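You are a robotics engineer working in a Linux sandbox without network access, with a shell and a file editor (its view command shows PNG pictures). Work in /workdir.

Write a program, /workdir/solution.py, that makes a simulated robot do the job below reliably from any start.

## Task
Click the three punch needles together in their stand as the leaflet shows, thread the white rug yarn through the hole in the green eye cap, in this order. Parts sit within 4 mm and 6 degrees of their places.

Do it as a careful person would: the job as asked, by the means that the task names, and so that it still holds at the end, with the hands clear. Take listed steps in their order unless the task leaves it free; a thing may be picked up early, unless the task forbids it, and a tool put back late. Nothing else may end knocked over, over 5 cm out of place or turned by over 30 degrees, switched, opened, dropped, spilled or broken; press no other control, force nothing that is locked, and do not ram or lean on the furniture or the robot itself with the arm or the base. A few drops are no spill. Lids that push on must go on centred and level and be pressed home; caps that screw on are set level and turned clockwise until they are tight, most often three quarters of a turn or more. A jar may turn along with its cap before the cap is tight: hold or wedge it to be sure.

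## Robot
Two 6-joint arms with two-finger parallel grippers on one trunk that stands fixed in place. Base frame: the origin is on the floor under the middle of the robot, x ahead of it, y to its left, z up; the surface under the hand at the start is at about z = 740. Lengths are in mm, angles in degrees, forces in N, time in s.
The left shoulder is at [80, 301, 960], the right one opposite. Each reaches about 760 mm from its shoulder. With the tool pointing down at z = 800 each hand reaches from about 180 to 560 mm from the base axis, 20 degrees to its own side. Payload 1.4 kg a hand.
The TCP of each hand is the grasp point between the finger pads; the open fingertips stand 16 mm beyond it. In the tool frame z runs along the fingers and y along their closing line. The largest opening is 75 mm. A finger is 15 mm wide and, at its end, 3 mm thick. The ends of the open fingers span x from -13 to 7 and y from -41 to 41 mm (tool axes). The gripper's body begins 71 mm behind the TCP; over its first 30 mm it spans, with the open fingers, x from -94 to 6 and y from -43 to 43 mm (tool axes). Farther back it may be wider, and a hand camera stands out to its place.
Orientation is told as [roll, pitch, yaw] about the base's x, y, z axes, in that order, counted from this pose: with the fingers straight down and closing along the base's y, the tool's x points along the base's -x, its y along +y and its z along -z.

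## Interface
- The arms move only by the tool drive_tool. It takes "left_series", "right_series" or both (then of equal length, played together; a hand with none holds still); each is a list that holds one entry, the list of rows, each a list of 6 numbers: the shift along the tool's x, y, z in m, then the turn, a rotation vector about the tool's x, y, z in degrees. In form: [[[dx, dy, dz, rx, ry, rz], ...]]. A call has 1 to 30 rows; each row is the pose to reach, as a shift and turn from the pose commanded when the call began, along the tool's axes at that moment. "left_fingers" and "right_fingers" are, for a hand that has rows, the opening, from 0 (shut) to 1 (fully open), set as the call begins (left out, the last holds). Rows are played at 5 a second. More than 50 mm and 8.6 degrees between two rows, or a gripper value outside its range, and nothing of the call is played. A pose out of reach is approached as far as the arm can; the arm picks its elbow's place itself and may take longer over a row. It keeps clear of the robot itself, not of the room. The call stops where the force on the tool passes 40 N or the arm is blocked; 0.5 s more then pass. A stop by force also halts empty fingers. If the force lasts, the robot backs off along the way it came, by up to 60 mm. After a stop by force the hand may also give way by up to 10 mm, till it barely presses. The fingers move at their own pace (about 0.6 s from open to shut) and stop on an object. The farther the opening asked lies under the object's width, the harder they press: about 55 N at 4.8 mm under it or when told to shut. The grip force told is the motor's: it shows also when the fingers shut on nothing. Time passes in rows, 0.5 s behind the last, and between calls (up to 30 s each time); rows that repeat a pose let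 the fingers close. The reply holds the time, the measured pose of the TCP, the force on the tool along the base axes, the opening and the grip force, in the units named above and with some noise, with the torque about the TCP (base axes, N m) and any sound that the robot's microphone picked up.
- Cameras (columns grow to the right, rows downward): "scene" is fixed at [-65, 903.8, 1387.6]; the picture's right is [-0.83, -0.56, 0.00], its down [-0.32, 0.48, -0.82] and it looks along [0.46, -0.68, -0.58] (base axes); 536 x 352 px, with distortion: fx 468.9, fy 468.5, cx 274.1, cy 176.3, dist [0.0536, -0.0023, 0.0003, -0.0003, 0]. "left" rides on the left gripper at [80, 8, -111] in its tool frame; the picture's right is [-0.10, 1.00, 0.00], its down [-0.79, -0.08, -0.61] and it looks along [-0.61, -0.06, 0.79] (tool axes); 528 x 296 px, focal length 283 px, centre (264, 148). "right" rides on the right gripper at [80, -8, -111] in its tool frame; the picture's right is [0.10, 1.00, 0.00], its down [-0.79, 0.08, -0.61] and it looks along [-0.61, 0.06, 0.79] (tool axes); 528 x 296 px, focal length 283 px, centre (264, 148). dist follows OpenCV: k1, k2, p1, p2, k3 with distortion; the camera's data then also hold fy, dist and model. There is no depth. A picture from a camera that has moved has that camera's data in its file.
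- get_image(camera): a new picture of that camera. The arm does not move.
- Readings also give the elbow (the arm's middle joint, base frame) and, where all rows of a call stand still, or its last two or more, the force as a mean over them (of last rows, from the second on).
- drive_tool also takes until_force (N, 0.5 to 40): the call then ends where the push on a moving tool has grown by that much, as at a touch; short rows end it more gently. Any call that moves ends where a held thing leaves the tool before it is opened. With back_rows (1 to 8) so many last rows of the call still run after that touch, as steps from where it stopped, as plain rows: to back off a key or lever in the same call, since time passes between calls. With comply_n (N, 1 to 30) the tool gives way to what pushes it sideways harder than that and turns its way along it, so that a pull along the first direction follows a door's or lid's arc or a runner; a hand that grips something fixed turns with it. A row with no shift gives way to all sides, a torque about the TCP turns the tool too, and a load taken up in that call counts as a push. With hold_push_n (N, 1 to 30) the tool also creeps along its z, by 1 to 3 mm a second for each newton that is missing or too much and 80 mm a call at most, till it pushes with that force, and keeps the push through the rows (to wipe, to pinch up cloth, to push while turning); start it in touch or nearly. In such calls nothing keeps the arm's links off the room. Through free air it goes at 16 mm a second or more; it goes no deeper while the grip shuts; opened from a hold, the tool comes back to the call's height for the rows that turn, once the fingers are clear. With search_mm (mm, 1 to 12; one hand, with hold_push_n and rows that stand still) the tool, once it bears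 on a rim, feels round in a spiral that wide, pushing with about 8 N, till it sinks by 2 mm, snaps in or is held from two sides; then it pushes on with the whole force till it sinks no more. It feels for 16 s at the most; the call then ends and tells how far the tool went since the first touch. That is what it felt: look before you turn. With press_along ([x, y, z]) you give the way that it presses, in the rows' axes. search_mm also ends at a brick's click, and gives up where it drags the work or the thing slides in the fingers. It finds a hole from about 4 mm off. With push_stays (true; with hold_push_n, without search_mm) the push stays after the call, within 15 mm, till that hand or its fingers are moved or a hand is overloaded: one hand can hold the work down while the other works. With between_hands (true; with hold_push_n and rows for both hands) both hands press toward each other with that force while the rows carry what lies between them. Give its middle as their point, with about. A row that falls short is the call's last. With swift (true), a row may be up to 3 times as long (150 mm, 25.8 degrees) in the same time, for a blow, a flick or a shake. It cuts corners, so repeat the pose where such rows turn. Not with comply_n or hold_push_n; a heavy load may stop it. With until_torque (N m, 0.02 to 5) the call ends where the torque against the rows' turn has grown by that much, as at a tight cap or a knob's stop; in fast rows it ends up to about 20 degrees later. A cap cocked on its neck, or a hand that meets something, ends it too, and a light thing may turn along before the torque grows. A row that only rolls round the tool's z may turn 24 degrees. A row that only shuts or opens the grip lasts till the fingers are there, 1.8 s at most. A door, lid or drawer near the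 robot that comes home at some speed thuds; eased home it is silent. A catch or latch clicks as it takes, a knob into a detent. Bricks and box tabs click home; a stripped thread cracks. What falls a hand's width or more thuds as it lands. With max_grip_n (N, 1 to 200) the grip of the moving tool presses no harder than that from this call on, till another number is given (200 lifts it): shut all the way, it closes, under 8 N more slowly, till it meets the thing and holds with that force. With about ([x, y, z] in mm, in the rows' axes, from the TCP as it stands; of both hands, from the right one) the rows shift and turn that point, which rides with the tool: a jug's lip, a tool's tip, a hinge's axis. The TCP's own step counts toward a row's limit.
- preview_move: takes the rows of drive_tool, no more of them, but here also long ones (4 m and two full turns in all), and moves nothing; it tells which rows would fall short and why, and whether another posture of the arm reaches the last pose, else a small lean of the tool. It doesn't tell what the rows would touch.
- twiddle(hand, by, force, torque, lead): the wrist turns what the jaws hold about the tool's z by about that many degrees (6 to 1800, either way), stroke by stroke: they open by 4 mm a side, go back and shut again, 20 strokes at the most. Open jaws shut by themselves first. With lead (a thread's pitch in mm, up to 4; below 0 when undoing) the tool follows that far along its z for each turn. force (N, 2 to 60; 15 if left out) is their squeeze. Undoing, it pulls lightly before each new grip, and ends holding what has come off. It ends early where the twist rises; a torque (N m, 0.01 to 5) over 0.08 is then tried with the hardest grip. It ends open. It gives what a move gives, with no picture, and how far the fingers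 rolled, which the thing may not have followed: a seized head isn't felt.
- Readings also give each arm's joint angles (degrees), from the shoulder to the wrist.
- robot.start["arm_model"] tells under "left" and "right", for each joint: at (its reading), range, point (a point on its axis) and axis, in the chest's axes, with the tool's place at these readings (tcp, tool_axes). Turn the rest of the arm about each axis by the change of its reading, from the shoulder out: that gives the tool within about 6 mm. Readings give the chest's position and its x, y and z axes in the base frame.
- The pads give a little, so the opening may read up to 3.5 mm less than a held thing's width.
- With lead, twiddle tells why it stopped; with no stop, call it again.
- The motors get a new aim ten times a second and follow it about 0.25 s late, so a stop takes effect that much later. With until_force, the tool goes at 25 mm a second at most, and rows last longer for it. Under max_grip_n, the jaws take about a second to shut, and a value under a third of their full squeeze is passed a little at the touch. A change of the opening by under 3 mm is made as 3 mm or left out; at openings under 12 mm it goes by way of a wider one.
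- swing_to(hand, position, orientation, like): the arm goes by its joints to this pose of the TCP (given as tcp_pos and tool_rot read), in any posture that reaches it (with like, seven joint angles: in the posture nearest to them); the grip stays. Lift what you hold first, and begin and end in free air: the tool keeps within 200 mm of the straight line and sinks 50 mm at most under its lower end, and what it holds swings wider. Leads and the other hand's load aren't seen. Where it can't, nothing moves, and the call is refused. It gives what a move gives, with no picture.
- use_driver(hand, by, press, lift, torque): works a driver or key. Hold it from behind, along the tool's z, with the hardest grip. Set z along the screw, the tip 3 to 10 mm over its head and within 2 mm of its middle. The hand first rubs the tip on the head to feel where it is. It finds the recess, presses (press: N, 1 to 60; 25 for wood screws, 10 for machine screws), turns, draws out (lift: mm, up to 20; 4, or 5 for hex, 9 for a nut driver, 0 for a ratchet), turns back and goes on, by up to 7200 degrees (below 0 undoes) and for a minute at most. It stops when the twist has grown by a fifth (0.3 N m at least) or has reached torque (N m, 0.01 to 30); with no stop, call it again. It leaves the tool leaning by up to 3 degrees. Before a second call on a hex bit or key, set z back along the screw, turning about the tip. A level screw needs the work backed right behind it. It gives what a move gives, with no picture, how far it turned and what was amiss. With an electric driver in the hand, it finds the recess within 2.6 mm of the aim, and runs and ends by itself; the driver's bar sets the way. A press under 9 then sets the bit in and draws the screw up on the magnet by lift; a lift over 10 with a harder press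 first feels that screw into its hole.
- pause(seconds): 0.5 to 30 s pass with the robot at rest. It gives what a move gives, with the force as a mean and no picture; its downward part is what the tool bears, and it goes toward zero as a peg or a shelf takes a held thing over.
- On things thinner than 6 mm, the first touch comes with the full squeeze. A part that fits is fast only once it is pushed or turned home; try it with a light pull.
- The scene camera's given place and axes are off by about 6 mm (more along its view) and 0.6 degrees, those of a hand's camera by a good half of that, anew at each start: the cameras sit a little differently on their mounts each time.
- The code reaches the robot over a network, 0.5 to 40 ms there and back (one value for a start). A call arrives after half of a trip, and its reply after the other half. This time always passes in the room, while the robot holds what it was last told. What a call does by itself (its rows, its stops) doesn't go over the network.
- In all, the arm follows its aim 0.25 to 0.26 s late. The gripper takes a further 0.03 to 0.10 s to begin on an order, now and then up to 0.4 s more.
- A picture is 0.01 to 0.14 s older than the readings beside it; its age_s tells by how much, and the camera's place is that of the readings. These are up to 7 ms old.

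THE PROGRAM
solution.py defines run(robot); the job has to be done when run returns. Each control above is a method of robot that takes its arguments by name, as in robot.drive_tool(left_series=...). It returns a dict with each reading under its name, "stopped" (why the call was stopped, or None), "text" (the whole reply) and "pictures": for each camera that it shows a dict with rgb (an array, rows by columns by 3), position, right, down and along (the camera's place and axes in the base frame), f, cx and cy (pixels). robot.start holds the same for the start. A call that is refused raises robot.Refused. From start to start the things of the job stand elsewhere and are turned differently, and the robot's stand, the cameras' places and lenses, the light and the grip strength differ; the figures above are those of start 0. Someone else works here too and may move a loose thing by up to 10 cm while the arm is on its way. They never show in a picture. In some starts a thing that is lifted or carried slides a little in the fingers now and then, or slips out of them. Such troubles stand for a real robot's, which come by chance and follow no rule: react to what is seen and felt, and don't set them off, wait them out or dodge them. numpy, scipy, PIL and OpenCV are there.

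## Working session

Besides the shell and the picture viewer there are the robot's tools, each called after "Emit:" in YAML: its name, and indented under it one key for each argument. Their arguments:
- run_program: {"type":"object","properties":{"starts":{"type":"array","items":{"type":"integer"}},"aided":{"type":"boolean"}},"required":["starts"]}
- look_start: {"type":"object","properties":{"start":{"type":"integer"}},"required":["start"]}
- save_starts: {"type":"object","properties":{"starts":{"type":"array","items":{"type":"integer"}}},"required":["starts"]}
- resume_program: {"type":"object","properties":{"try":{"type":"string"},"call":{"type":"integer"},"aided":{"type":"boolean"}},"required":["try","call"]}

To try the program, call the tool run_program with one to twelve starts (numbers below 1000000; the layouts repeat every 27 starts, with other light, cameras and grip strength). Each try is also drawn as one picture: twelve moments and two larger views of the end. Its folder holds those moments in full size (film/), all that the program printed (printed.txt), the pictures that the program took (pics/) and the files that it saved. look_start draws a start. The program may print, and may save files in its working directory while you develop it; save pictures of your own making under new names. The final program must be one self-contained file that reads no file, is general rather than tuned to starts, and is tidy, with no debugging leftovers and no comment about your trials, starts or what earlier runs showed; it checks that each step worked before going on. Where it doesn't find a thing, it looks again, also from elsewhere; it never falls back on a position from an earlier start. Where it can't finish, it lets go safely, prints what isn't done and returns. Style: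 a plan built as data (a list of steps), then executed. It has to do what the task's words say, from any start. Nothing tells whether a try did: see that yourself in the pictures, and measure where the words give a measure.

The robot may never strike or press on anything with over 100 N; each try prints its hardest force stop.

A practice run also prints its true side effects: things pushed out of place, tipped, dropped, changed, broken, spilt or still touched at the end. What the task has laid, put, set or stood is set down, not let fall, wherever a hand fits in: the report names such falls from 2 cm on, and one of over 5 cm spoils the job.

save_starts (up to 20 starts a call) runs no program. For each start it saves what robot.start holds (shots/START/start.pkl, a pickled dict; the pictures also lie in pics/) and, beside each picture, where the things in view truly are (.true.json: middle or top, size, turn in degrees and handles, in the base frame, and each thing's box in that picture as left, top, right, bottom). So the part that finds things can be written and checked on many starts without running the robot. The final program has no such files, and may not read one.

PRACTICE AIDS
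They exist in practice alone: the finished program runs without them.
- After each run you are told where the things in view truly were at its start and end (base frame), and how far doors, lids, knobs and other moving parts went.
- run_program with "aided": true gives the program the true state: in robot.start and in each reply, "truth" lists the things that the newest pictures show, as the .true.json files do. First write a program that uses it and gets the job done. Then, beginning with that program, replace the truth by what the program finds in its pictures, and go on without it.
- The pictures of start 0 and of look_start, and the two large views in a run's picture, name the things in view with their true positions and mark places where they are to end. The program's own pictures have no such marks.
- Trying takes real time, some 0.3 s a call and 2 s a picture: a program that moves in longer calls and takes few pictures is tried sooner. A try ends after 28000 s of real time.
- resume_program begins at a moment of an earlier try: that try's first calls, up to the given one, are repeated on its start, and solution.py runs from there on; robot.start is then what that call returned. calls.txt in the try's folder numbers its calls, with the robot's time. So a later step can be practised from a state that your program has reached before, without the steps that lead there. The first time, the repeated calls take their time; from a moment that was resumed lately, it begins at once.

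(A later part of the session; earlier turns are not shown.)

```bash
cd /workdir && cat src/p9_grasps.py src/pa_steps.py
```

```text
# ---------------------------------------------------------------- choosing how to take a part

FINGER_TIP = np.array([[5.6, 0, 15], [-8.1, 0, 15]])
HOVER = 50.0
ROLLS = np.arange(0.0, 360, 10)


@dataclass
class Grip:
    """How a kind of part is held."""
    width: float
    opening: float
    pad: tuple  # where its axis crosses the finger pads, in the tool frame
    middle: float  # the place on its axis that is held
    floor: float  # the fingertips stay above this place on its axis
    depth: float  # and reach at most so far past the axis when it lies on the table
    pitches: tuple  # angles between the fingers and its downward axis
    ahead: float = 0.0  # leaning fingers reach so much farther past its axis
    skew: float = 0.0  # degrees by which the fingers stand askew to it as it lies
    liking: float = 1.0


PAD = (-1.3, 0, 10)
GRIPS = {"point": Grip(15.5, 34, (-1.3, 0, 10.5), 0, -5, 6.1, both_ways(0, 15, 30, 45, 50, 55, 60, 65, 75, 90)),
         "handle": Grip(19.6, 44, (-1.5, 0, 8), 1.5, -30, 9, both_ways(0, 30, 52, 60, 70, 80, 90)),
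         "cap": Grip(24, 44, PAD, 0, -4.4, 20, both_ways(0, 10, 20, 30, 40, 50), ahead=3)}
PRESS_GRIPS = {"handle": Grip(23, 44, (-1.3, 0, 9), 35, 15, 20, both_ways(0, 10, 20, 30)),
               "cap": Grip(24, 44, PAD, 0, -4.4, 20, both_ways(0, 10, 20, 30))}
SPARE_GRIPS = {  # these serve only to move a lying part to a better place
    kind: sorted((Grip(width, (width + 8) / math.cos(math.radians(skew)) + abs(skew) / 3.3, PAD, middle, -99, depth,
                       both_ways(43, 49, 56, 65, 77, 90, 103, 115, 124, 131, 137), skew=skew, liking=liking * min(1, depth / 6) / (1 + abs(skew) / 40))
                  for (width, middle, liking), depth, skew in itertools.product(places, depths, both_ways(0, 15, 30, 45))),
                 key=lambda grip: -grip.liking)
    for kind, places, depths in (("point", [(15.5, 0, 0.5), (3, -21, 0.4)], (6, 4, 3)),
                                 ("handle", [(19.6, 1.5, 0.5), (17, -17, 0.45), (17, 20, 0.45)], (8, 5, 3.3)), ("cap", [], ()))}
SEATED = {"point": 7, "handle": 52, "cap": 44.5}  # height of a part's origin over that of what it sits on


def hold_for(grip, pitch):
    """A part's pose in the tool frame when it is held at a pitch."""
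    R = about(1, 180 + pitch)
    corners, past = FINGER_TIP - grip.pad, R[:, 0] * np.sign(R[2, 0])
    along = max(grip.middle, grip.floor - (corners @ R[:, 2]).min())
    back = max(0, (corners @ past).max() - grip.depth) * (abs(pitch) > 42) - grip.ahead * min(1, abs(pitch) / 30)
    return pose(R, grip.pad - along * R[:, 2] + back * past)


def as_gripped(place, grip, roll):
    """The place that a part takes up in fingers that stand at a roll round it."""
    pivot = at(*carry(place, grip.middle * UP))
    return rolled(rolled(pivot, grip.skew) @ inverse(pivot) @ place, roll)


def support_of(name):
    part = PARTS[name]
    return {"point": "stand", "handle": f"{part.colour} point", "cap": f"{part.colour} handle"}[part.kind]


def seat_on_support(name):
    part = PARTS[name]
    return at(*(HOLES[part.colour] if part.kind == "point" else (0, 0)), SEATED[part.kind])


def seat_of(cell, name):
    """Where a part belongs, going by what is in place already."""
    support = support_of(name)
    placed = support == "stand" or support in cell.known() and cell.parent(support) == support_of(support)
    return (cell.place(support) if placed else seat_of(cell, support)) @ seat_on_support(name)


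def ease(cell, hand, stations, opening, loose, firm=()):
    """From 0 (impossible) to 1, how easily a tool passes through each series of poses (station, series, 4, 4).

    It may come close to the firm shapes, whose places are well known, and keeps farther off the loose ones.
    """
    if not stations.size:
        return np.zeros(0)
    q = cell.arms[hand].joints_for(stations)
    score = np.clip(joint_room(q).min(0) / 16 - 0.1, 0, 1) * (np.abs(np.diff(q, axis=0)).max((0, 2)) < 30)
    for bump in cell.arms[hand].bumps:
        offsets = offset_of(bump, stations)
        score /= 1 + 9 * ((norm(offsets[..., :3]) < 35) & (norm(offsets[..., 3:]) < 22)).any(0)
    balls = gripper_balls(hand, opening)
    wanted = np.concatenate([np.clip(2.4 - 0.08 * balls[:, 2], 1.2, 10), np.full(12, 20)])
    for postures in q:
        if (live := score > 0).any():
            rooms = cell.rooms(hand, postures[live], firm, balls, 21) / wanted
            score[live] = np.minimum(score[live], 1.4 * rooms.min(-1) - 0.4)
        if (live := score > 0).any():
            rooms = clearance(*cell.arm_balls(hand, postures[live], balls), loose, 26) / (wanted + 5)
            score[live] = np.minimum(score[live], rooms.min(-1) + 0.1)
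    return np.maximum(score, 0)


def from_above(tools):
    return shifted(tools, np.array([0, HOVER / 2, HOVER])[:, None, None] * UP)


@dataclass
class Grasp:
    hand: str
    grip: Grip
    pitch: float
    roll: float  # of the hand round the part's axis
    score: float


def seat_options(cell, hand, name, hold):
    """The ease of seating a held part at each roll."""
    tools = rolled(seat_of(cell, name), ROLLS) @ inverse(hold)
    return ease(cell, hand, from_above(tools), GRIPS[PARTS[name].kind].opening,
                cell.shapes([name, "stand"]), [cell.shape("stand")])


def pick_options(cell, hand, name, places, hold, opening, lean=30):
    """The ease of taking a part from each of some places, or of laying it there, with the jaws less than lean off level."""
    tools = places @ inverse(hold)
    scores = np.clip(1 - np.abs(tools[:, 2, 1]) / math.sin(math.radians(lean)), 0, 1)
    scores[scores > 0] *= ease(cell, hand, from_above(tools[scores > 0]), opening, cell.shapes([name]))
    return scores


def seat_table(cell, name):
    """For each hand and pitch, the ease of seating a part that was taken at each roll."""
    grip, table = GRIPS[PARTS[name].kind], {}
    for hand, pitch in itertools.product(HANDS, grip.pitches):
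        scores = seat_options(cell, hand, name, hold_for(grip, pitch))
        scores = np.minimum(scores, ndimage.uniform_filter1d(scores, 3, mode="wrap"))
        table[hand, pitch] = np.maximum(scores, np.roll(scores, len(ROLLS) // 2) if PARTS[name].kind == "cap" else scores.max())
    return table


def pick_grasps(cell, name):
    """The grasps by which a part can be taken from where it is, the easiest first."""
    kind, place, grasps = PARTS[name].kind, cell.place(name), []
    usual = [GRIPS[kind], replace(GRIPS[kind], opening=GRIPS[kind].width + 7, liking=0.4)]
    for grip in usual + (SPARE_GRIPS[kind] if abs(place[2, 2]) < 0.5 else []):
        spare = grip not in usual
        if spare and any(grasp.score > 0.6 * grip.liking for grasp in grasps):
            break
        rolls = np.arange(0.0, 360, 5) if spare else ROLLS
        holds = np.array([hold_for(grip, pitch) for pitch in grip.pitches]).repeat(len(rolls), 0)
        pitches, rolls = np.repeat(grip.pitches, len(rolls)), np.tile(rolls, len(grip.pitches))
        for hand in HANDS:
            scores = pick_options(cell, hand, name, as_gripped(place, grip, rolls), holds, grip.opening, 60 if spare else 30)
            scores *= grip.liking * (1 - np.abs(pitches) / 150 * (kind == "cap"))
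            grasps += [Grasp(hand, grip, *values) for values in zip(pitches, rolls, scores) if values[-1] > 0]
    return sorted(grasps, key=lambda grasp: -grasp.score)


def both(first, second):
    """The ease of doing two things."""
    return np.minimum(first, second) + 0.2 * first * second


def best_direct(name, grasps, table):
    """The grasp that serves best both to pick a part up and to seat it."""
    def seating(grasp):
        fit = grasp.grip not in SPARE_GRIPS[PARTS[name].kind]
        return table[grasp.hand, grasp.pitch][round(grasp.roll / 10)] if fit else 0

    return max((replace(grasp, score=both(grasp.score, seating(grasp))) for grasp in grasps), key=lambda grasp: grasp.score)


def free_spots(cell, count, room, skip=()):
    """Random spots on the table, among the things of the job, with so much room round them."""
    low, high = cell.span
    spots = np.column_stack([cell.rng.uniform(low[:2], high[:2], (count, 2)), np.full(count, TABLE + 8)])
    return spots[clearance(spots, 0, cell.shapes(skip), room + 1) > room]


def relay_places(cell, name, table):
    """Free places on the table from which a part could be taken and seated, and how easily."""
    part, grip, places, scores = PARTS[name], GRIPS[PARTS[name].kind], [], []
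    for hand in HANDS:
        pitches = [pitch for pitch in grip.pitches if (abs(pitch) >= 45) != (part.kind == "cap")]
        for pitch in sorted(pitches, key=lambda pitch: -table[hand, pitch].max())[:4]:
            spots = free_spots(cell, 900, 20 - part.stages[0, 0], [name])
            if cell.yarn is not None:
                spots = spots[norm(spots[:, None] - cell.yarn[::3]).min(-1) > 55]
            rolls = cell.rng.choice(ROLLS if part.kind == "cap" else [90, 270], len(spots))
            places.append(lying(part, spots, cell.rng.uniform(0, 360, len(spots))))
            scores.append(both(pick_options(cell, hand, name, rolled(places[-1], rolls), hold_for(grip, pitch), grip.opening),
                               table[hand, pitch][np.round(rolls / 10).astype(int)]))
    return np.concatenate(places), np.concatenate(scores)


def plan_laying(cell, hand, name, hold, roll, places, scores):
    """The score and the pose of the best of some rated places for laying a part down that is held so."""
    best = np.argsort(-scores)[:400]
    rolls = np.array([roll, roll + 180] if PARTS[name].kind == "cap" else [90, 270])
    places = rolled(places[best, None], rolls).reshape(-1, 4, 4)
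    scores = both(np.repeat(scores[best], 2) + 0.02, pick_options(cell, hand, name, places, hold, GRIPS[PARTS[name].kind].opening))
    scores /= 1 + norm(pos(places) - pos(cell.place(name))) / 2500
    return scores.max(), places[scores.argmax()]


def plan_relay(cell, name, grasps, rated):
    """The best grasp for moving a part to one of some rated places, and that place."""
    offers, tried = [], set()
    for grasp in grasps:
        if (sort := (grasp.hand, grasp.pitch // 25, grasp.roll // 90)) not in tried and len(tried) < 10:
            tried.add(sort)
            score, place = plan_laying(cell, grasp.hand, name, hold_for(grasp.grip, grasp.pitch), grasp.roll, *rated)
            offers.append((replace(grasp, score=both(grasp.score, score)), place))
    return max(offers, key=lambda offer: offer[0].score)


def plan_press(cell, name):
    """The grasp from above in which pressing down bends an arm least."""
    grip, place, grasps = PRESS_GRIPS[PARTS[name].kind], cell.place(name), []
    for hand, pitch in itertools.product(HANDS, grip.pitches):
        tools = rolled(place, ROLLS) @ inverse(hold_for(grip, pitch))
        scores = ease(cell, hand, from_above(tools), grip.opening, cell.shapes([name, "stand"]), [cell.shape("stand")])
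        for roll, score, tool in zip(ROLLS[scores > 0], scores[scores > 0], tools[scores > 0]):
            bend = np.abs(jacobian(hand, cell.arms[hand].joints_for(tool))[2] / STIFFNESS)
            grasps.append(Grasp(hand, grip, pitch, roll, score / (1 + 5 * norm(bend)) / (1 + abs(pitch) / 60)))
    if not grasps:
        raise Trouble(f"no hand can get over the {name}")
    return max(grasps, key=lambda grasp: grasp.score * cell.rng.uniform(0.9, 1))
# ---------------------------------------------------------------- taking, seating and clicking a part

PRESS_FORCES = (5, 9, 12, 15, 17, 19, 21, 24, 27, 30, 30)
EASY_ENOUGH = 0.22
SLIDING = (3.5, 0.1, 3.5, 0.3, 9, 0)  # mm and degrees by which a part may shift in the fingers


def read_eye(cell, name, hands=HANDS):
    """Look at a cap from above and turn its frame along the hole of its eye."""
    target = carry(cell.place(name), EYE_CENTRE * UP)
    picture = cell.view(target, (0, 40), hands, lambda sights: 1 / (1 + (angle_between(sights, -UP) / 12) ** 2))
    if name not in picture.found:
        return False
    cell.belief.roll(name, eye_roll(picture, cell.place(name), PARTS[name].colour))
    return True


def seen_in_place(cell, name):
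    """Whether a part shows where it is believed to be, from any of a few sides."""
    target, rate = carry(cell.place(name), cell.thing(name).middles().mean(0)), lambda sights: 1
    slants = (0, 45) if cell.parent(name) is None else (0, 30) if PARTS[name].kind == "point" else (48, 70)
    for _ in range(4):
        picture = cell.view(target, slants, rate=rate)
        if name in picture.found:
            return True
        rate = from_elsewhere(picture, target)
    return False


def check_place(cell, name):
    """Make sure by sight that a part is where it should be, and else give up its place."""
    if not seen_in_place(cell, name):
        cell.check_stand(2 if cell.parent(name) else math.inf)
        cell.forget(name)
        raise Trouble(f"the {name} is not where it should be", name)


def close_on(cell, name, grasp):
    """Come down round a part, looking at it on the way, and shut the fingers on it."""
    hand, arm, grip, hold = grasp.hand, cell.arms[grasp.hand], grasp.grip, hold_for(grasp.grip, grasp.pitch)

    def target(height):
        return shifted(as_gripped(cell.place(name), grip, grasp.roll) @ inverse(hold), height * UP)

    for checked in (False, True):
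        cell.park(OTHER[hand])
        arm.set_fingers(grip.opening)
        cell.go(hand, arm.joints_for(target(HOVER)))
        missed = name in cell.look(hand).missed
        if checked or not (cell.stand_misses if cell.parent(name) else missed):
            break
        check_place(cell, name)
    arm.slide(target(10))
    cell.look(hand)
    arm.slide(target(1), free=False)
    arm.settle(target(0), grip.pad, 1.0, give=3.5)
    arm.grip = grip
    arm.set_fingers(0)
    arm.hold_still(2)
    if not -3.5 < arm.gap - grip.width < 1.5 + abs(grip.skew) / 3:
        arm.bumps.append(arm.tool)
        raise Trouble(f"the fingers did not shut on the {name}")


def let_go(cell, hand, opening):
    """Open a hand and lift it clear."""
    arm = cell.arms[hand]
    arm.set_fingers(opening)
    arm.slide(shifted(arm.tool, HOVER * UP))


def check_hold(cell, name):
    """Make sure that a part is still in the fingers."""
    arm = cell.arms[cell.parent(name)]
    if arm.gap < min(arm.grip.width / 3, arm.grip.width - 4):
        cell.forget(name)
        raise Trouble(f"the {name} slipped out of the fingers")
    cell.belief.loosen(name, (0.25, 0.02, 0.25, 0.05, 0.7, 0))


def pick(cell, name, grasp):
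    arm = cell.arms[grasp.hand]
    close_on(cell, name, grasp)
    hold = inverse(arm.tool) @ as_gripped(cell.place(name), grasp.grip, grasp.roll)
    hold = pose(about(1, math.degrees(math.atan2(hold[0, 2], hold[2, 2]))), pos(hold) * [1, 0, 1])
    cell.belief.put(name, hold, (1, 0.4, 1, 0.7, 3, 0.01), grasp.hand)
    arm.slide(shifted(arm.tool, HOVER * UP))
    check_hold(cell, name)
    cell.look(grasp.hand, new_hold=True)


def sink(arm, target, point, down_to):
    """Lower a point of the tool in short steps to a height over its target; gives the height that it got to."""
    for _ in range(14):
        height = -arm.miss(target(0), point)[2]
        if height < down_to or arm.force[2] > 7:
            break
        arm.creep(target(max(height - 2.5, down_to - 1.2)), point, rows=3)
    return height


def lay_down(cell, name, place):
    """Set a held part down on the table."""
    hand, part = cell.parent(name), PARTS[name]
    arm = cell.arms[hand]

    def target(height):
        return shifted(place @ inverse(cell.belief.relative(name)), height * UP)

    cell.go(hand, arm.joints_for(target(HOVER)))
    check_hold(cell, name)
    cell.look(hand)
    arm.slide(target(6))
    sink(arm, target, arm.grip.pad, 1.8)
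    cell.belief.put(name, *resting(part, place))
    let_go(cell, hand, arm.grip.opening)


def bring_watcher(cell, hand, spot, lowered):
    """Have the other hand's camera look at a spot from the side, clear of a hand on its way down; gives the cameras."""
    arm = cell.arms[hand]
    own = pos(arm.tool @ cell.belief.mounts[hand])
    keep_off = cell.arm_shapes(hand) + arm_shapes(hand, arm.joints_for(lowered), lowered, arm.grip.opening) + [Rod(own, spot, 0)]

    def rate(sights):
        return (0.3 + norm(np.cross(sights, unit(spot - own))) ** 2) * np.minimum(0.4 - sights[:, 2], 1)

    return [OTHER[hand], hand] if cell.bring_camera(spot, (35, 80), (OTHER[hand],), rate, keep_off) else [hand]


def seat(cell, name, roll):
    """Lower a held part onto what it belongs on, watched by the other hand's camera, and let go of it."""
    hand, part, support = cell.parent(name), PARTS[name], support_of(name)
    arm, watcher = cell.arms[hand], OTHER[hand]
    scores = seat_options(cell, hand, name, cell.belief.relative(name))
    scores = ndimage.uniform_filter1d(scores, 3, mode="wrap") * (scores > 0)
    roll = ROLLS[np.argmax(scores * (ROLLS % 180 == roll % 180) if part.kind == "cap" else scores)]
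    enter, aim, enough = {"point": (NEEDLE[part.colour], 7, 14), "handle": (10, 2.2, 3.7), "cap": (7, 2.2, 3.7)}[part.kind]

    def target(height):
        return shifted(rolled(seat_of(cell, name), roll) @ inverse(cell.belief.relative(name)), height * UP)

    def mouth():
        return carry(cell.belief.relative(name), [0, 0, part.stages[0, 0]])

    cell.go(hand, arm.joints_for(target(enter + 25)))
    for attempt in range(3):
        check_hold(cell, name)
        cell.look(hand)
        arm.slide(target(enter + 12))
        eyes = bring_watcher(cell, hand, carry(arm.tool, mouth()) - 6 * UP, target(0))
        pictures = [cell.look(eye) for eye in eyes]
        if attempt or not any(name in picture.found for picture in pictures[:1 if name in pictures[0].missed else 2]):
            cell.belief.loosen(name, SLIDING)
            if not any([name in cell.look(eye, new_hold=True).found for eye in eyes]):
                raise Trouble(f"the {name} does not sit in the fingers as it did")
        cell.check_stand()
        for _ in range(2):
            arm.settle(target(enter + 4), mouth(), 0.8)
            check_hold(cell, name)
            for eye in eyes:
                cell.look(eye)
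        arm.settle(target(enter + 3), mouth(), 1.0)
        if part.kind == "point":
            arm.slide(target(enter - 7), free=False, pace=4)
            if -arm.miss(target(enter - 7), mouth())[2] < 4:
                arm.slide(target(8), free=False, pace=6)
        if sink(arm, target, mouth(), aim) < enough:
            break
        arm.slide(target(enter + 15))
    else:
        raise Trouble(f"the {name} does not go on")
    check_hold(cell, name)
    arm.set_fingers(GRIPS[part.kind].opening)
    cell.belief.put(name, seat_on_support(name), (0.5, 0.5, 0.1 if part.kind == "point" else 1, 0.8, 0.8, 0.01), support)
    cell.park(watcher)
    arm.slide(shifted(arm.tool, HOVER * UP))


def make_handy(cell, name, colours):
    """Move a part to a better place while that is possible, if the needles of some colours would bar the way to it."""
    feet = [carry(cell.place("stand"), [*HOLES[colour], 0]) for colour in colours]
    needles = [Rod(foot, foot + 110 * UP, 14) for foot in feet]
    for _ in range(2):
        if name not in cell.known():
            locate(cell, name)
        with cell.supposing(needles):
            later = max([grasp.score for grasp in pick_grasps(cell, name)], default=0)
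        grasps = pick_grasps(cell, name) if later < EASY_ENOUGH else []
        if not grasps or grasps[0].score < 1.5 * later:
            return
        locate(cell, name)
        grasps, table = pick_grasps(cell, name), seat_table(cell, name)
        with cell.supposing(needles):
            rated = relay_places(cell, name, table)
        if grasps and (relay := plan_relay(cell, name, grasps, rated))[0].score > later:
            pick(cell, name, relay[0])
            lay_down(cell, name, relay[1])


def set_in_place(cell, name):
    """Take a part, if need be by way of a better place on the table, and seat it."""
    for relays_left in (2, 1, 0):
        locate(cell, name)
        if PARTS[name].kind == "cap":
            read_eye(cell, name)
        grasps, table = pick_grasps(cell, name), seat_table(cell, name)
        if not grasps:
            raise Trouble(f"no hand can get at the {name}")
        grasp = best_direct(name, grasps, table)
        if grasp.score > EASY_ENOUGH or not relays_left:
            break
        carrier, place = plan_relay(cell, name, grasps, relay_places(cell, name, table))
        if carrier.score < 1.5 * grasp.score:
            break
        pick(cell, name, carrier)
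        lay_down(cell, name, place)
    if grasp.score <= 0:
        raise Trouble(f"no hand can both take and seat the {name}")
    pick(cell, name, grasp)
    seat(cell, name, grasp.roll)
    check_place(cell, name)


def click(cell, name):
    """Press a part home until it is heard to snap in."""
    grasp, grip = plan_press(cell, name), PRESS_GRIPS[PARTS[name].kind]
    arm = cell.arms[grasp.hand]
    close_on(cell, name, grasp)
    rest, goal, snaps = arm.aim.copy(), arm.tool, arm.snaps
    for force in PRESS_FORCES:
        arm.lean(force, goal, grip.pad)
        if arm.snaps > snaps:
            break
    arm.send(np.linspace(arm.aim, rest, 6)[1:])
    let_go(cell, grasp.hand, grip.opening)
    cell.belief.put(name, seat_on_support(name), (0.2, 0.2, 0.2, 0.3, 0.3, 0.01), support_of(name))
    if arm.snaps == snaps:
        check_place(cell, name)
        raise Trouble(f"the {name} did not click")


def eye_error(cell, name):
    """By how many degrees a cap's eye is turned from standing across the stand, as the middle one of three looks."""
    errors = []
    for _ in range(5):
        if len(errors) < 3 and read_eye(cell, name):
            errors.append(bearing(rot(cell.place(name))[:, 0]) - bearing(rot(cell.place("stand"))[:, 0]))
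    if not errors:
        check_place(cell, name)
        raise Trouble(f"the eye of the {name} cannot be made out")
    cell.belief.put(name, seat_on_support(name), (0.2, 0.2, 0.2, 0.3, 0.3, 0.01), support_of(name))
    return wrap(errors[0] + np.median(wrap(np.subtract(errors, errors[0]), 180)), 180)


def square_eye(cell, name):
    """Turn a needle by its cap until the eye stands as the leaflet shows it."""
    grip = PRESS_GRIPS["cap"]
    for allowed in (2.2, 2.2, 2.4, 2.6, 2.8, 3, 3.2, 3.5):
        error = eye_error(cell, name)
        if abs(error) < allowed:
            return
        grasp = plan_press(cell, name)
        arm = cell.arms[grasp.hand]
        close_on(cell, name, grasp)
        pivot = at(*carry(arm.tool, grip.pad))
        turns = np.linspace(0, -np.clip(error, -20, 20), 2 + int(min(abs(error), 20) / 5))[1:]
        for goal in rolled(pivot, turns) @ inverse(pivot) @ arm.tool:
            arm.creep(goal, grip.pad, rows=4)
        let_go(cell, grasp.hand, grip.opening)
    raise Trouble(f"the eye of the {name} does not come square")
```

```bash
cd /workdir && cat src/p8_survey.py && cat dev/trace.py
```

```text
# ---------------------------------------------------------------- surveying the table

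WORK_AREA = np.array(list(itertools.product(np.arange(230.0, 800, 30), np.arange(-430.0, 700, 30), [TABLE])))


def view_worth(cameras, points, gap, boxes):
    """How well each camera pose would show each point past some boxes and fingers with a gap, from 0 to 1."""
    local = carry(inverse(cameras), points)
    across, down = (np.moveaxis(local[..., :2] / np.maximum(local[..., 2:], 1), -1, 0))
    clear = (np.abs(across) < 0.88) & (down > -0.48) & (down < np.minimum(np.abs(np.abs(across) - gap / 290) - 0.18, 0.3))
    for box in boxes:
        clear &= ~box.hides(pos(cameras), points)
    steep = (pos(cameras)[:, None, 2] - points[:, 2]) / norm(local)
    return clear * np.clip(380 / norm(local), 0, 1) ** 2 * np.clip(2.2 * steep - 0.9, 0, 1)


def sweep(cell, points, wants, count, distances=(280, 400), hands=HANDS, together=False, boxes=()):
    """Take pictures from the postures that best show the wanted points, bit by bit or all together."""
    options = [cell.viewpoints(hand, points, distances, (0, 45), 8000, cell.shapes()) for hand in hands]
    owner = np.repeat(hands, [len(q) for q, _ in options])
    q, cameras = (np.concatenate(part) for part in zip(*options))
    gap, chosen = max(cell.arms[hand].gap for hand in hands), []
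    worth = np.vstack([view_worth(some, points, gap, boxes) for some in np.array_split(cameras, 20)], dtype=np.float32)
    if together:
        worth *= np.mean(worth > 0, 1, keepdims=True) ** 6
    for _ in range(min(count, len(q))):
        apart = [np.minimum(1, 0.3 + norm(q[:, 3:] - q[k, 3:]) / 90) * (norm(pos(cameras) - pos(cameras[k])) > 60)
                 for k in chosen]
        chosen.append(np.argmax(worth @ wants * np.min(apart + [np.ones(len(q))], 0)))
        wants *= 1 - 0.6 * worth[chosen[-1]]
    pictures = []
    for hand in sorted(set(owner[chosen]), key=lambda hand: -norm(cell.arms[hand].q - PARK)):
        cell.park(OTHER[hand])
        own = [k for k in chosen if owner[k] == hand]
        while own:
            own.sort(key=lambda k: -norm(q[k] - cell.arms[hand].q))
            cell.go(str(hand), q[own.pop()])
            pictures.append(cell.look(str(hand)))
    return pictures


def searches(cell, near):
    """Ever more pictures: round a place, if there is one, then behind what stands about, then of the whole table."""
    boxes = [cell.shape("stand"), *cell.furniture["point block"], *cell.furniture["skein"]]
    spots = plan_points(TABLE + 4)[::6, ::6].reshape(-1, 3)
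    gaps = np.min([box.distance(spots) for box in boxes], 0)
    nooks = spots[(gaps > 4) & (gaps < 34)]
    areas = [(nooks[nooks[:, 0] > np.median(nooks[:, 0])], 7), (WORK_AREA, 12), (nooks, 10), (WORK_AREA, 12)]
    if near is not None and (around := (norm((spots - near)[:, :2]) < 135) & (gaps > 4)).any():
        areas.insert(0, (spots[around], 5))
    pictures = []
    for points, count in areas:
        for arm in cell.arms.values():
            if arm.opening > 0:
                arm.set_fingers(0)
        pictures = pictures[-12:] + sweep(cell, points, np.ones(len(points)), count, (220, 380), boxes=boxes)
        yield pictures


def fit_mount(pictures, guess, doubt):
    """Where a camera sits on its gripper, from the outline of the fingers; the guess is good to about doubt."""
    told = [picture.place for picture in pictures]
    for picture in pictures:
        picture.place, picture.screens = np.eye(4), []
    seams = {round(picture.gap): finger_seam(picture.gap) for picture in pictures}

    def trace(place, span):
        return [Edges(picture, place, [seams[round(picture.gap)]], span) for picture in pictures]

    tool, _ = fit_outline(trace, inverse(guess), information(*[doubt] * 3, 0.4, 0.4, 0.4) * len(pictures) / 2,
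                          np.geomspace(4.5 * doubt, 2, 6))
    for picture, place in zip(pictures, told):
        picture.place = place
    return inverse(tool)


def spot_stand(picture):
    """The stand's sighting in a picture that shows all three rings, however far off the camera's place is."""
    rings, eye, best = [], pos(picture.place), None
    for colour in COLOURS:
        spots = [(picture.on_level(centre, STAND_TOP), area) for centre, area in picture.blobs(colour)]
        rings.append([spot for spot, area in spots if 300 < true_area(picture, spot, area) < 1500])
    for red, blue, green in itertools.product(*rings):
        if abs(norm(green - red) - 150) < 35 and norm((red + green) / 2 - blue) < 12:
            middle = eye + (blue - eye) * 150 / norm(green - red)
            guess = pose(about(2, bearing(green - red)), middle) @ at(y=-HOLES["blue"][1])
            place, (edges,) = fit_outline(lambda place, span: [STAND.trace(picture, place, span)], guess,
                                          information(10, 10, 15, 5, 5, 5), (6, 5, 3, 2))
            sighting = Sighting(edges, place)
            if sighting.hits > max(70, 0.6 * sighting.looked) and (best is None or sighting.hits > best.hits):
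                best = sighting
    return best


def true_area(picture, spot, pixels):
    """The area square to the line of sight of so many pixels at a spot."""
    local = picture.local(spot)
    return pixels * local[2] ** 3 / norm(local) / picture.f[0] ** 2


def level(place, height):
    """The upright pose nearest to a place, at a height."""
    return pose(about(2, bearing(rot(place)[:, 0])), [*pos(place)[:2], height])


def resting_poses(part):
    """The ways a part may stand, lie or lean on the table or hang on the point block."""
    tilts = {"point": (90, 76, 106), "handle": (93, 82, 103), "cap": (90, 135)}[part.kind]
    axes = [heading(h) * math.sin(math.radians(t)) + UP * math.cos(math.radians(t))
            for t in tilts for h in range(0, 360, 12 if part.kind != "cap" else 30)]
    poses = pose(frame_along(np.array(axes)), np.zeros(3))
    poses[:, 2, 3] = TABLE - part.lowest(poses)
    heights = [-part.stages[0, 0]] + [BLOCK_SIZE[2] + 7] * (part.kind == "point")
    return np.array([*(at(z=TABLE + height) for height in heights), *poses])


def colour_match(part, places, pictures):
    """For each place, the matching less the mismatching area of the part's colours, and the area in view."""
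    gain, area, views = np.zeros(len(places)), np.zeros(len(places)), 1e-9
    for picture in pictures:
        weight = min(1, 350 / norm(picture.local(pos(places[0])))) ** 2
        views += weight
        for drum in part.drums:
            points, areas = drum.patches()
            points, areas = carry(places, points), areas @ np.swapaxes(rot(places), -1, -2)
            facing = np.maximum(np.sum(areas * unit(pos(picture.place) - points), -1), 0) * weight
            facing *= picture.shows(points[0].mean(0))
            match = picture.sample(drum.colour, points) - (0.2 if drum.colour == "grey" else 0.4)
            gain += np.sum(facing * np.maximum(match, picture.sample("black", points) - 1.05), -1)
            area += facing.sum(-1)
    return gain / views, area / views


def best_pose(part, picture, pixel, pictures, rng):
    """The resting pose of a part behind a pixel that best explains the colours, with its gain and area."""
    places = resting_poses(part)
    places[:, :3, 3] = picture.on_level(np.tile(pixel, (len(places), 1)), places[:, 2, 3])
    gain, area = colour_match(part, places, pictures)
    if part.kind == "cap":
        gain[1:] -= 40
    results = []
    for k in np.argsort(-gain)[:1 if part.kind == "cap" else 3]:
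        place = places[k]
        for size in (1, 0.6, 0.35):
            jitter = rng.normal(size=(30, 3)) * size * (np.arange(30) > 0)[:, None]
            trials = pose(about(2, 6 * jitter[:, 2]) @ rot(place), pos(place) + jitter * [2.5, 2.5, 0])
            gains, areas = colour_match(part, trials, pictures)
            place = trials[gains.argmax()]
        results.append((gains.max() - 40 * (part.kind == "cap" and k > 0), areas[gains.argmax()], place))
    return max(results, key=lambda result: result[0])


def on_work_area(cell, spot):
    """Whether a spot on the table is before the robot and not behind the leaflet."""
    hidden = [shape.distance(spot) < -3 for shape in cell.furniture.get("leaflet", [])[1:]]
    return norm(WORK_AREA - spot).min() < 70 and not any(hidden)


def spot_parts(cell, pictures, names):
    """Search the pictures for loose parts; gives the place of each that is found."""
    taken = [name for name in cell.known() if name not in names]
    shapes = [THINGS[name].shape(cell.place(name)) for name in taken] + cell.screens()
    found = {}
    for colour in {PARTS[name].colour for name in names}:
        own = [THINGS[name].shape(cell.place(name)) for name in taken if THINGS[name].colour in (colour, "")]
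        blobs = [(area, picture, centre) for picture in pictures for centre, area in picture.blobs(colour)]
        tried, offers = [], []
        for area, picture, centre in sorted(blobs, key=lambda blob: -blob[0]):
            spots = picture.on_level(np.tile(centre, (4, 1)), TABLE + np.array([9.0, 20, 34, 47]))
            if (not 90 < true_area(picture, spots[0], area) < 900 or norm(spots[0] - pos(picture.place)) > 750
                    or not on_work_area(cell, spots[0]) or any(norm(spots - spot).min() < 9 for spot in tried) or any(s.distance(spots).min() < 3 for s in own)):
                continue
            views = [[view for view in pictures if view.shows(spot, 6)
                      and not hidden_by(shapes, pos(view.place), spot[None])[0]] for spot in spots]
            around = np.array([(0, 0, 0), *(4 * heading(np.arange(0, 360, 60)))])
            support = [np.mean([view.sample(colour, spot + around).max() for view in seen] or [0])
                       for spot, seen in zip(spots, views)]
            if max(support) < 0.55:
                continue
            k = int(np.argmax(np.array(support) - [0, 0.05, 0.1, 0.1]))
            tried.append(spots[k])
            near = sorted(views[k], key=lambda view: norm(view.local(spots[k])))[:5]
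            fits = {kind: best_pose(PARTS[f"{colour} {kind}"], picture, centre, near, cell.rng) for kind in KINDS}
            for kind, (gain, seen_area, guess) in fits.items():
                if f"{colour} {kind}" in names and gain > 0.75 * max(fit[0] for fit in fits.values()) and gain > 0.12 * seen_area:
                    place, share = refine_part(PARTS[f"{colour} {kind}"], guess, near, shapes)
                    offers.append((share + gain / seen_area, f"{colour} {kind}", place, share))
        for _, name, place, share in sorted(offers, key=lambda offer: -offer[0]):
            apart = all(norm(pos(place) - pos(other)) > 10 for other in found.values())
            if name not in found and share > 0.45 and apart:
                found[name] = place
    return found


def refine_part(part, guess, pictures, shapes):
    """Fit a part's outline in several pictures; gives its place and the share of its outline that is seen."""
    place, traced = fit_outline(lambda place, span: [part.trace(view, place, span, shapes) for view in pictures],
                                guess, information(3, 3, 3, 5, 5, 1), (4, 3, 2))
    return place, sum(edges.hits(place) for edges in traced) / max(20, sum(edges.looked for edges in traced))


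def lying(part, spots, bearings):
    """Poses in which a part rests flat on the table: a cap upright, the others on their sides."""
    tilt, height = {"point": (90, 8), "handle": (92.5, 13), "cap": (0, 6.5)}[part.kind]
    return pose(about(2, bearings + 90) @ about(0, tilt), spots * [1, 1, 0] + (TABLE + height) * UP)


def resting(part, place, tolerance=3.0):
    """A place set onto the table where it nearly lies flat there, with the spread of its errors."""
    axis = rot(place)[:, 2]
    flat = lying(part, pos(place), bearing(axis))
    if angle_between(axis, rot(flat)[:, 2]) < (30 if part.kind == "cap" else 5) and abs(flat[2, 3] - place[2, 3]) < tolerance:
        return flat, (3, 3, 0.05, 0.05, 0.05, 0.01) if part.kind == "cap" else (3, 0.1, 3, 0.4, 4, 0.01)
    return pose(frame_along(axis), pos(place)), (3, 3, 3, 4, 4, 0.01)


def calibrate(cell, pictures):
    """Find the stand, the furniture and the parts in the survey's pictures, and with them the errors of the arms.

    The first round lets the arms' own motion tell where their cameras sit; the second begins from there.
    """
    belief = cell.belief
    own = {hand: [picture for picture in pictures if picture.camera == hand] for hand in HANDS}
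    for hand in HANDS:
        belief.mounts[hand] = fit_mount(own[hand], cell.told_mounts[hand], 3.3)
    belief.reset_arms(5.0)
    for picture in pictures:
        cell.situate(picture)
    views = [(picture, {"stand": sighting}) for picture in pictures if (sighting := spot_stand(picture))]
    if len({picture.camera for picture, _ in views}) < len(HANDS):
        raise Trouble("the stand is not in sight of both hands")
    stand = level(views[0][0].place @ views[0][1]["stand"].relative, STAND_TOP)
    belief.put("stand", stand, (60, 60, 0.2, 0.1, 0.1, 15))
    belief.absorb(views, 1.5, 6)
    for first in (True, False):
        for picture in pictures:
            cell.situate(picture)
        cell.furniture = {"leaflet": leaflet_shapes(spot_leaflet(pictures, cell.rng)[0])}
        for name, place in spot_parts(cell, pictures, list(PARTS)).items():
            belief.put(name, *resting(PARTS[name], place, 5))
        views = [(picture, cell.sightings(picture)[0]) for picture in pictures]
        for hand in () if first else HANDS:
            belief.mounts[hand] = fit_mount(own[hand], nudge(belief.error(hand, "flange")) @ belief.mounts[hand], 1.3)
        belief.reset_arms(5.0 * first)
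        belief.put("stand", level(cell.place("stand"), STAND_TOP), (20, 20, 0.2, 0.1, 0.1, 5))
        for name in set(cell.known()) & set(PARTS):
            belief.loosen(name, np.where(np.diag(belief.cov)[belief.slots[name]] > 4, 8, 0))
        belief.absorb(views, 1.2, 6)
    for picture in pictures:
        cell.situate(picture)
    cell.furniture = spot_furniture(cell, pictures)
    cell.yarn = spot_yarn(pictures, [cell.shape("stand")])
    spots = [pos(cell.place(name)) for name in cell.known()] + [pos(shapes[0].place) for shapes in cell.furniture.values()]
    mark_border(cell, [*spots, *carry(cell.furniture["point block"][0].place, BLOCK_SIZE * [[-0.5], [0.5]])])
    cell.span = np.minimum(np.min(spots, 0) + [25, 0, 0], pos(stand) - [110, 200, 0]), np.minimum(np.max(spots, 0), 620)
    return views


def take_survey(cell):
    """Pictures of the whole table, and by each hand of the stand, with open and with shut fingers."""
    for hand in HANDS:
        cell.park(hand)
        cell.arms[hand].set_fingers(0)
    x, y, _ = WORK_AREA.T
    pictures = sweep(cell, WORK_AREA, np.where((x < 760) & (y > -350) & (y < 660), 1, 0.3), 14)
    seen = [(sighting.hits, picture.place @ sighting.relative) for picture in pictures if (sighting := spot_stand(picture))]
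    if not seen:
        raise Trouble("the stand is not to be found")
    rings = STAND.middles()[::2, None] + 35 * heading(np.arange(0, 360, 60))
    rings = carry(max(seen, key=lambda pair: pair[0])[1], rings.reshape(-1, 3))
    for hand, opening in itertools.product(sorted(HANDS, key=lambda hand: hand != pictures[-1].camera), (0, FULL_GAP)):
        cell.arms[hand].set_fingers(opening)
        pictures += sweep(cell, rings, np.ones(len(rings)), 2, (260, 450), (hand,), together=True)
    return pictures


def survey(cell):
    """Learn where everything is."""
    calibrate(cell, take_survey(cell))


def find_stand(cell):
    """Find the stand anew by its rings, with what stands in it, if the latest pictures have missed it."""
    if not cell.stand_misses:
        return
    last = cell.place("stand")
    with cell.supposing([Box(last, STAND_SIZE + [200, 200, 230])]):
        points = carry(last, cell.rng.uniform(-1, 1, (150, 3)) * [190, 130, 0])
        pictures = sweep(cell, points, np.ones(len(points)), 5, (300, 480))
    plans = [in_plan(picture, np.dstack([picture.likeness(colour) for colour in COLOURS]), STAND_TOP) for picture in pictures]
    maps = sum(image * weight[..., None] for image, weight in plans) / (0.02 + sum(weight for _, weight in plans))[..., None]
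    ring = heading(np.arange(0, 360, 15))[:, :2]
    points = np.vstack([HOLES[colour] + radius * ring for colour in COLOURS for radius in (14, 23)])
    weights = np.repeat(np.kron(np.eye(3), [[1], [-0.6]]), len(ring), 0)
    place, _ = match_plan(maps, points, lambda yaw: weights, bearing(rot(last)[:, 0]) + np.arange(-45, 46, 3), cell.rng)
    cell.belief.put("stand", level(place, STAND_TOP), (3, 3, 0.2, 0.1, 0.1, 2))
    views = [(picture, cell.sightings(picture)[0]) for picture in pictures]
    if sum("stand" in found for _, found in views) < 2:
        cell.belief.put("stand", last, (3, 3, 0.2, 0.1, 0.1, 2))
        raise Trouble("the stand is not to be found")
    cell.belief.absorb(views, 1.0, 4)
    cell.stand_misses = 0


def note_parts(cell, pictures, name):
    """Look for a part in pictures, along with any of its colour whose place is not known."""
    names = [other for other in PARTS if other == name or other not in cell.known()]
    found = spot_parts(cell, pictures, names)
    for other, place in found.items():
        for mistaken in cell.known():
            if mistaken in PARTS and cell.parent(mistaken) is None and norm(pos(cell.place(mistaken)) - pos(place)) < 12:
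                cell.forget(mistaken)
        cell.belief.put(other, *resting(PARTS[other], place))
    if found:
        cell.belief.absorb([(picture, cell.sightings(picture, list(found))[0]) for picture in pictures], 1.0, 4)
        mark_border(cell, [pos(place) for place in found.values()])
    return name in found


def from_elsewhere(picture, target):
    """A rating of lines of sight that likes those far from the one of a picture."""
    return lambda sights: np.minimum(angle_between(sights, target - pos(picture.place)) / 35, 1) ** 2


def confirm_part(cell, name):
    """Make a loose part out afresh in two close pictures, or forget it."""
    target = pos(cell.place(name))
    pictures = [cell.view(target, (0, 40))]
    pictures.append(cell.view(target, (0, 50), (pictures[0].camera,), from_elsewhere(pictures[0], target)))
    if note_parts(cell, pictures, name) and norm(pos(cell.place(name)) - target) < 45:
        return True
    if name in cell.known():
        cell.forget(name)
    return False


def locate(cell, name):
    """Find a loose part: where it was, round there, or anywhere on the table."""
    if name in cell.known() and confirm_part(cell, name):
        return
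    for pictures in searches(cell, cell.last_seen.get(name)):
        if note_parts(cell, pictures, name) and confirm_part(cell, name):
            return
    raise Trouble(f"the {name} is not to be found")
def truth_of(cell,name):
    for t in getattr(cell.robot,'last',{}).get('truth',[]) or []:
        if t['name']==tname(name): return t
import copy
LOOKS=[None]
def keep_look(cell,B,p,n):
    if LOOKS[0] is None: LOOKS[0]=open('looks.pkl','wb')
    q=copy.copy(p);q.rgb=p.rgb.astype(np.uint8);q.maps={};q.found={}
    Pick(LOOKS[0]).dump((SHOT[0]+1,n,B,q,cell.furniture,{h:a.gap for h,a in cell.arms.items()},cell.robot.last.get('truth')));LOOKS[0].flush()
DEPTH=[0];FOCUS=['']
def traced(fn,show=True):
    def call(*a,**k):
        args=[x for x in a if isinstance(x,(str,Grasp))];cell=a[0]
        if args and args[0] in THINGS: FOCUS[0]=args[0]
        log('  '*DEPTH[0]+f'>{fn.__name__}',*[f'{x.hand} p{x.pitch} r{x.roll:.0f} s{x.score:.2f} w{x.grip.width} o{x.grip.opening:.0f} d{x.grip.depth} k{x.grip.skew}' if isinstance(x,Grasp) else x for x in args],f'[call {cell.robot.n}]');DEPTH[0]+=1
        try: r=fn(*a,**k)
        except Trouble as e: log('  '*DEPTH[0]+'TROUBLE',e);raise
        finally: DEPTH[0]-=1
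        if isinstance(r,Grasp): log('  '*DEPTH[0]+' ->',f'{r.hand} p{r.pitch} r{r.roll:.0f} s{r.score:.2f}')
        return r
    return call
def trace_all(names):
    for n in names: globals()[n]=traced(globals()[n])
    look=Cell.look
    def new_look(cell,hand,*a,**k):
        n=FOCUS[0];before=cell.place(n) if n in cell.known() else None
        B=copy.deepcopy(cell.belief);p=look(cell,hand,*a,**k);keep_look(cell,B,p,n);shot(cell,p,n.replace(' ','_'));msg=''
        if before is not None:
            t=truth_of(cell,n);ts=truth_of(cell,'stand')
            if ts: GAUGE[0]=centre_of('stand',cell.place('stand'))-ts['centre']
            P=cell.place(n);s=p.found.get(n)
            msg=f"{n}: {'%d/%d'%(s.hits,s.looked) if s else '-'} moved {norm(pos(P)-pos(before)):.1f}"
            if t: msg+=f" err {np.round(centre_of(n,P)-GAUGE[0]-t['centre'],1)} tilt {angle_between(P[:3,2],UP):.0f}/{t['tilt']} yaw {t['yaw']:.0f} z {t['centre'][2]:.0f}"
        log('  '*DEPTH[0]+f'look {SHOT[0]} {hand[0]} found {len(p.found)} missed {p.missed}',msg);return p
    Cell.look=new_look
    lean=Arm.lean
    def new_lean(arm,force,goal,point):
        try: lean(arm,force,goal,point)
        finally: log('  '*DEPTH[0]+f'lean {force} f',arm.force.round(1),'is',(-arm.miss(goal,point)).round(1),'lead',(arm.aim-arm.motor).round(1),'snaps',arm.snaps)
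    Arm.lean=new_lean
    creep=Arm.creep
    def new_creep(arm,goal,point=(0,0,0),*a,**k):
        q=arm.q;creep(arm,goal,point,*a,**k)
        if VERBOSE[0]: log('  '*DEPTH[0]+'creep',(-arm.miss(goal,point)).round(1),'f',arm.force.round(1),'dq',(arm.q-q).round(1))
    Arm.creep=new_creep
    fingers=Arm.set_fingers
    def new_fingers(arm,opening,**k):
        fingers(arm,opening,**k);log('  '*DEPTH[0]+f'fingers {arm.hand[0]} {opening} -> {arm.gap} f',arm.force.round(1))
    Arm.set_fingers=new_fingers
GAUGE=[np.zeros(3)];VERBOSE=[False]
```

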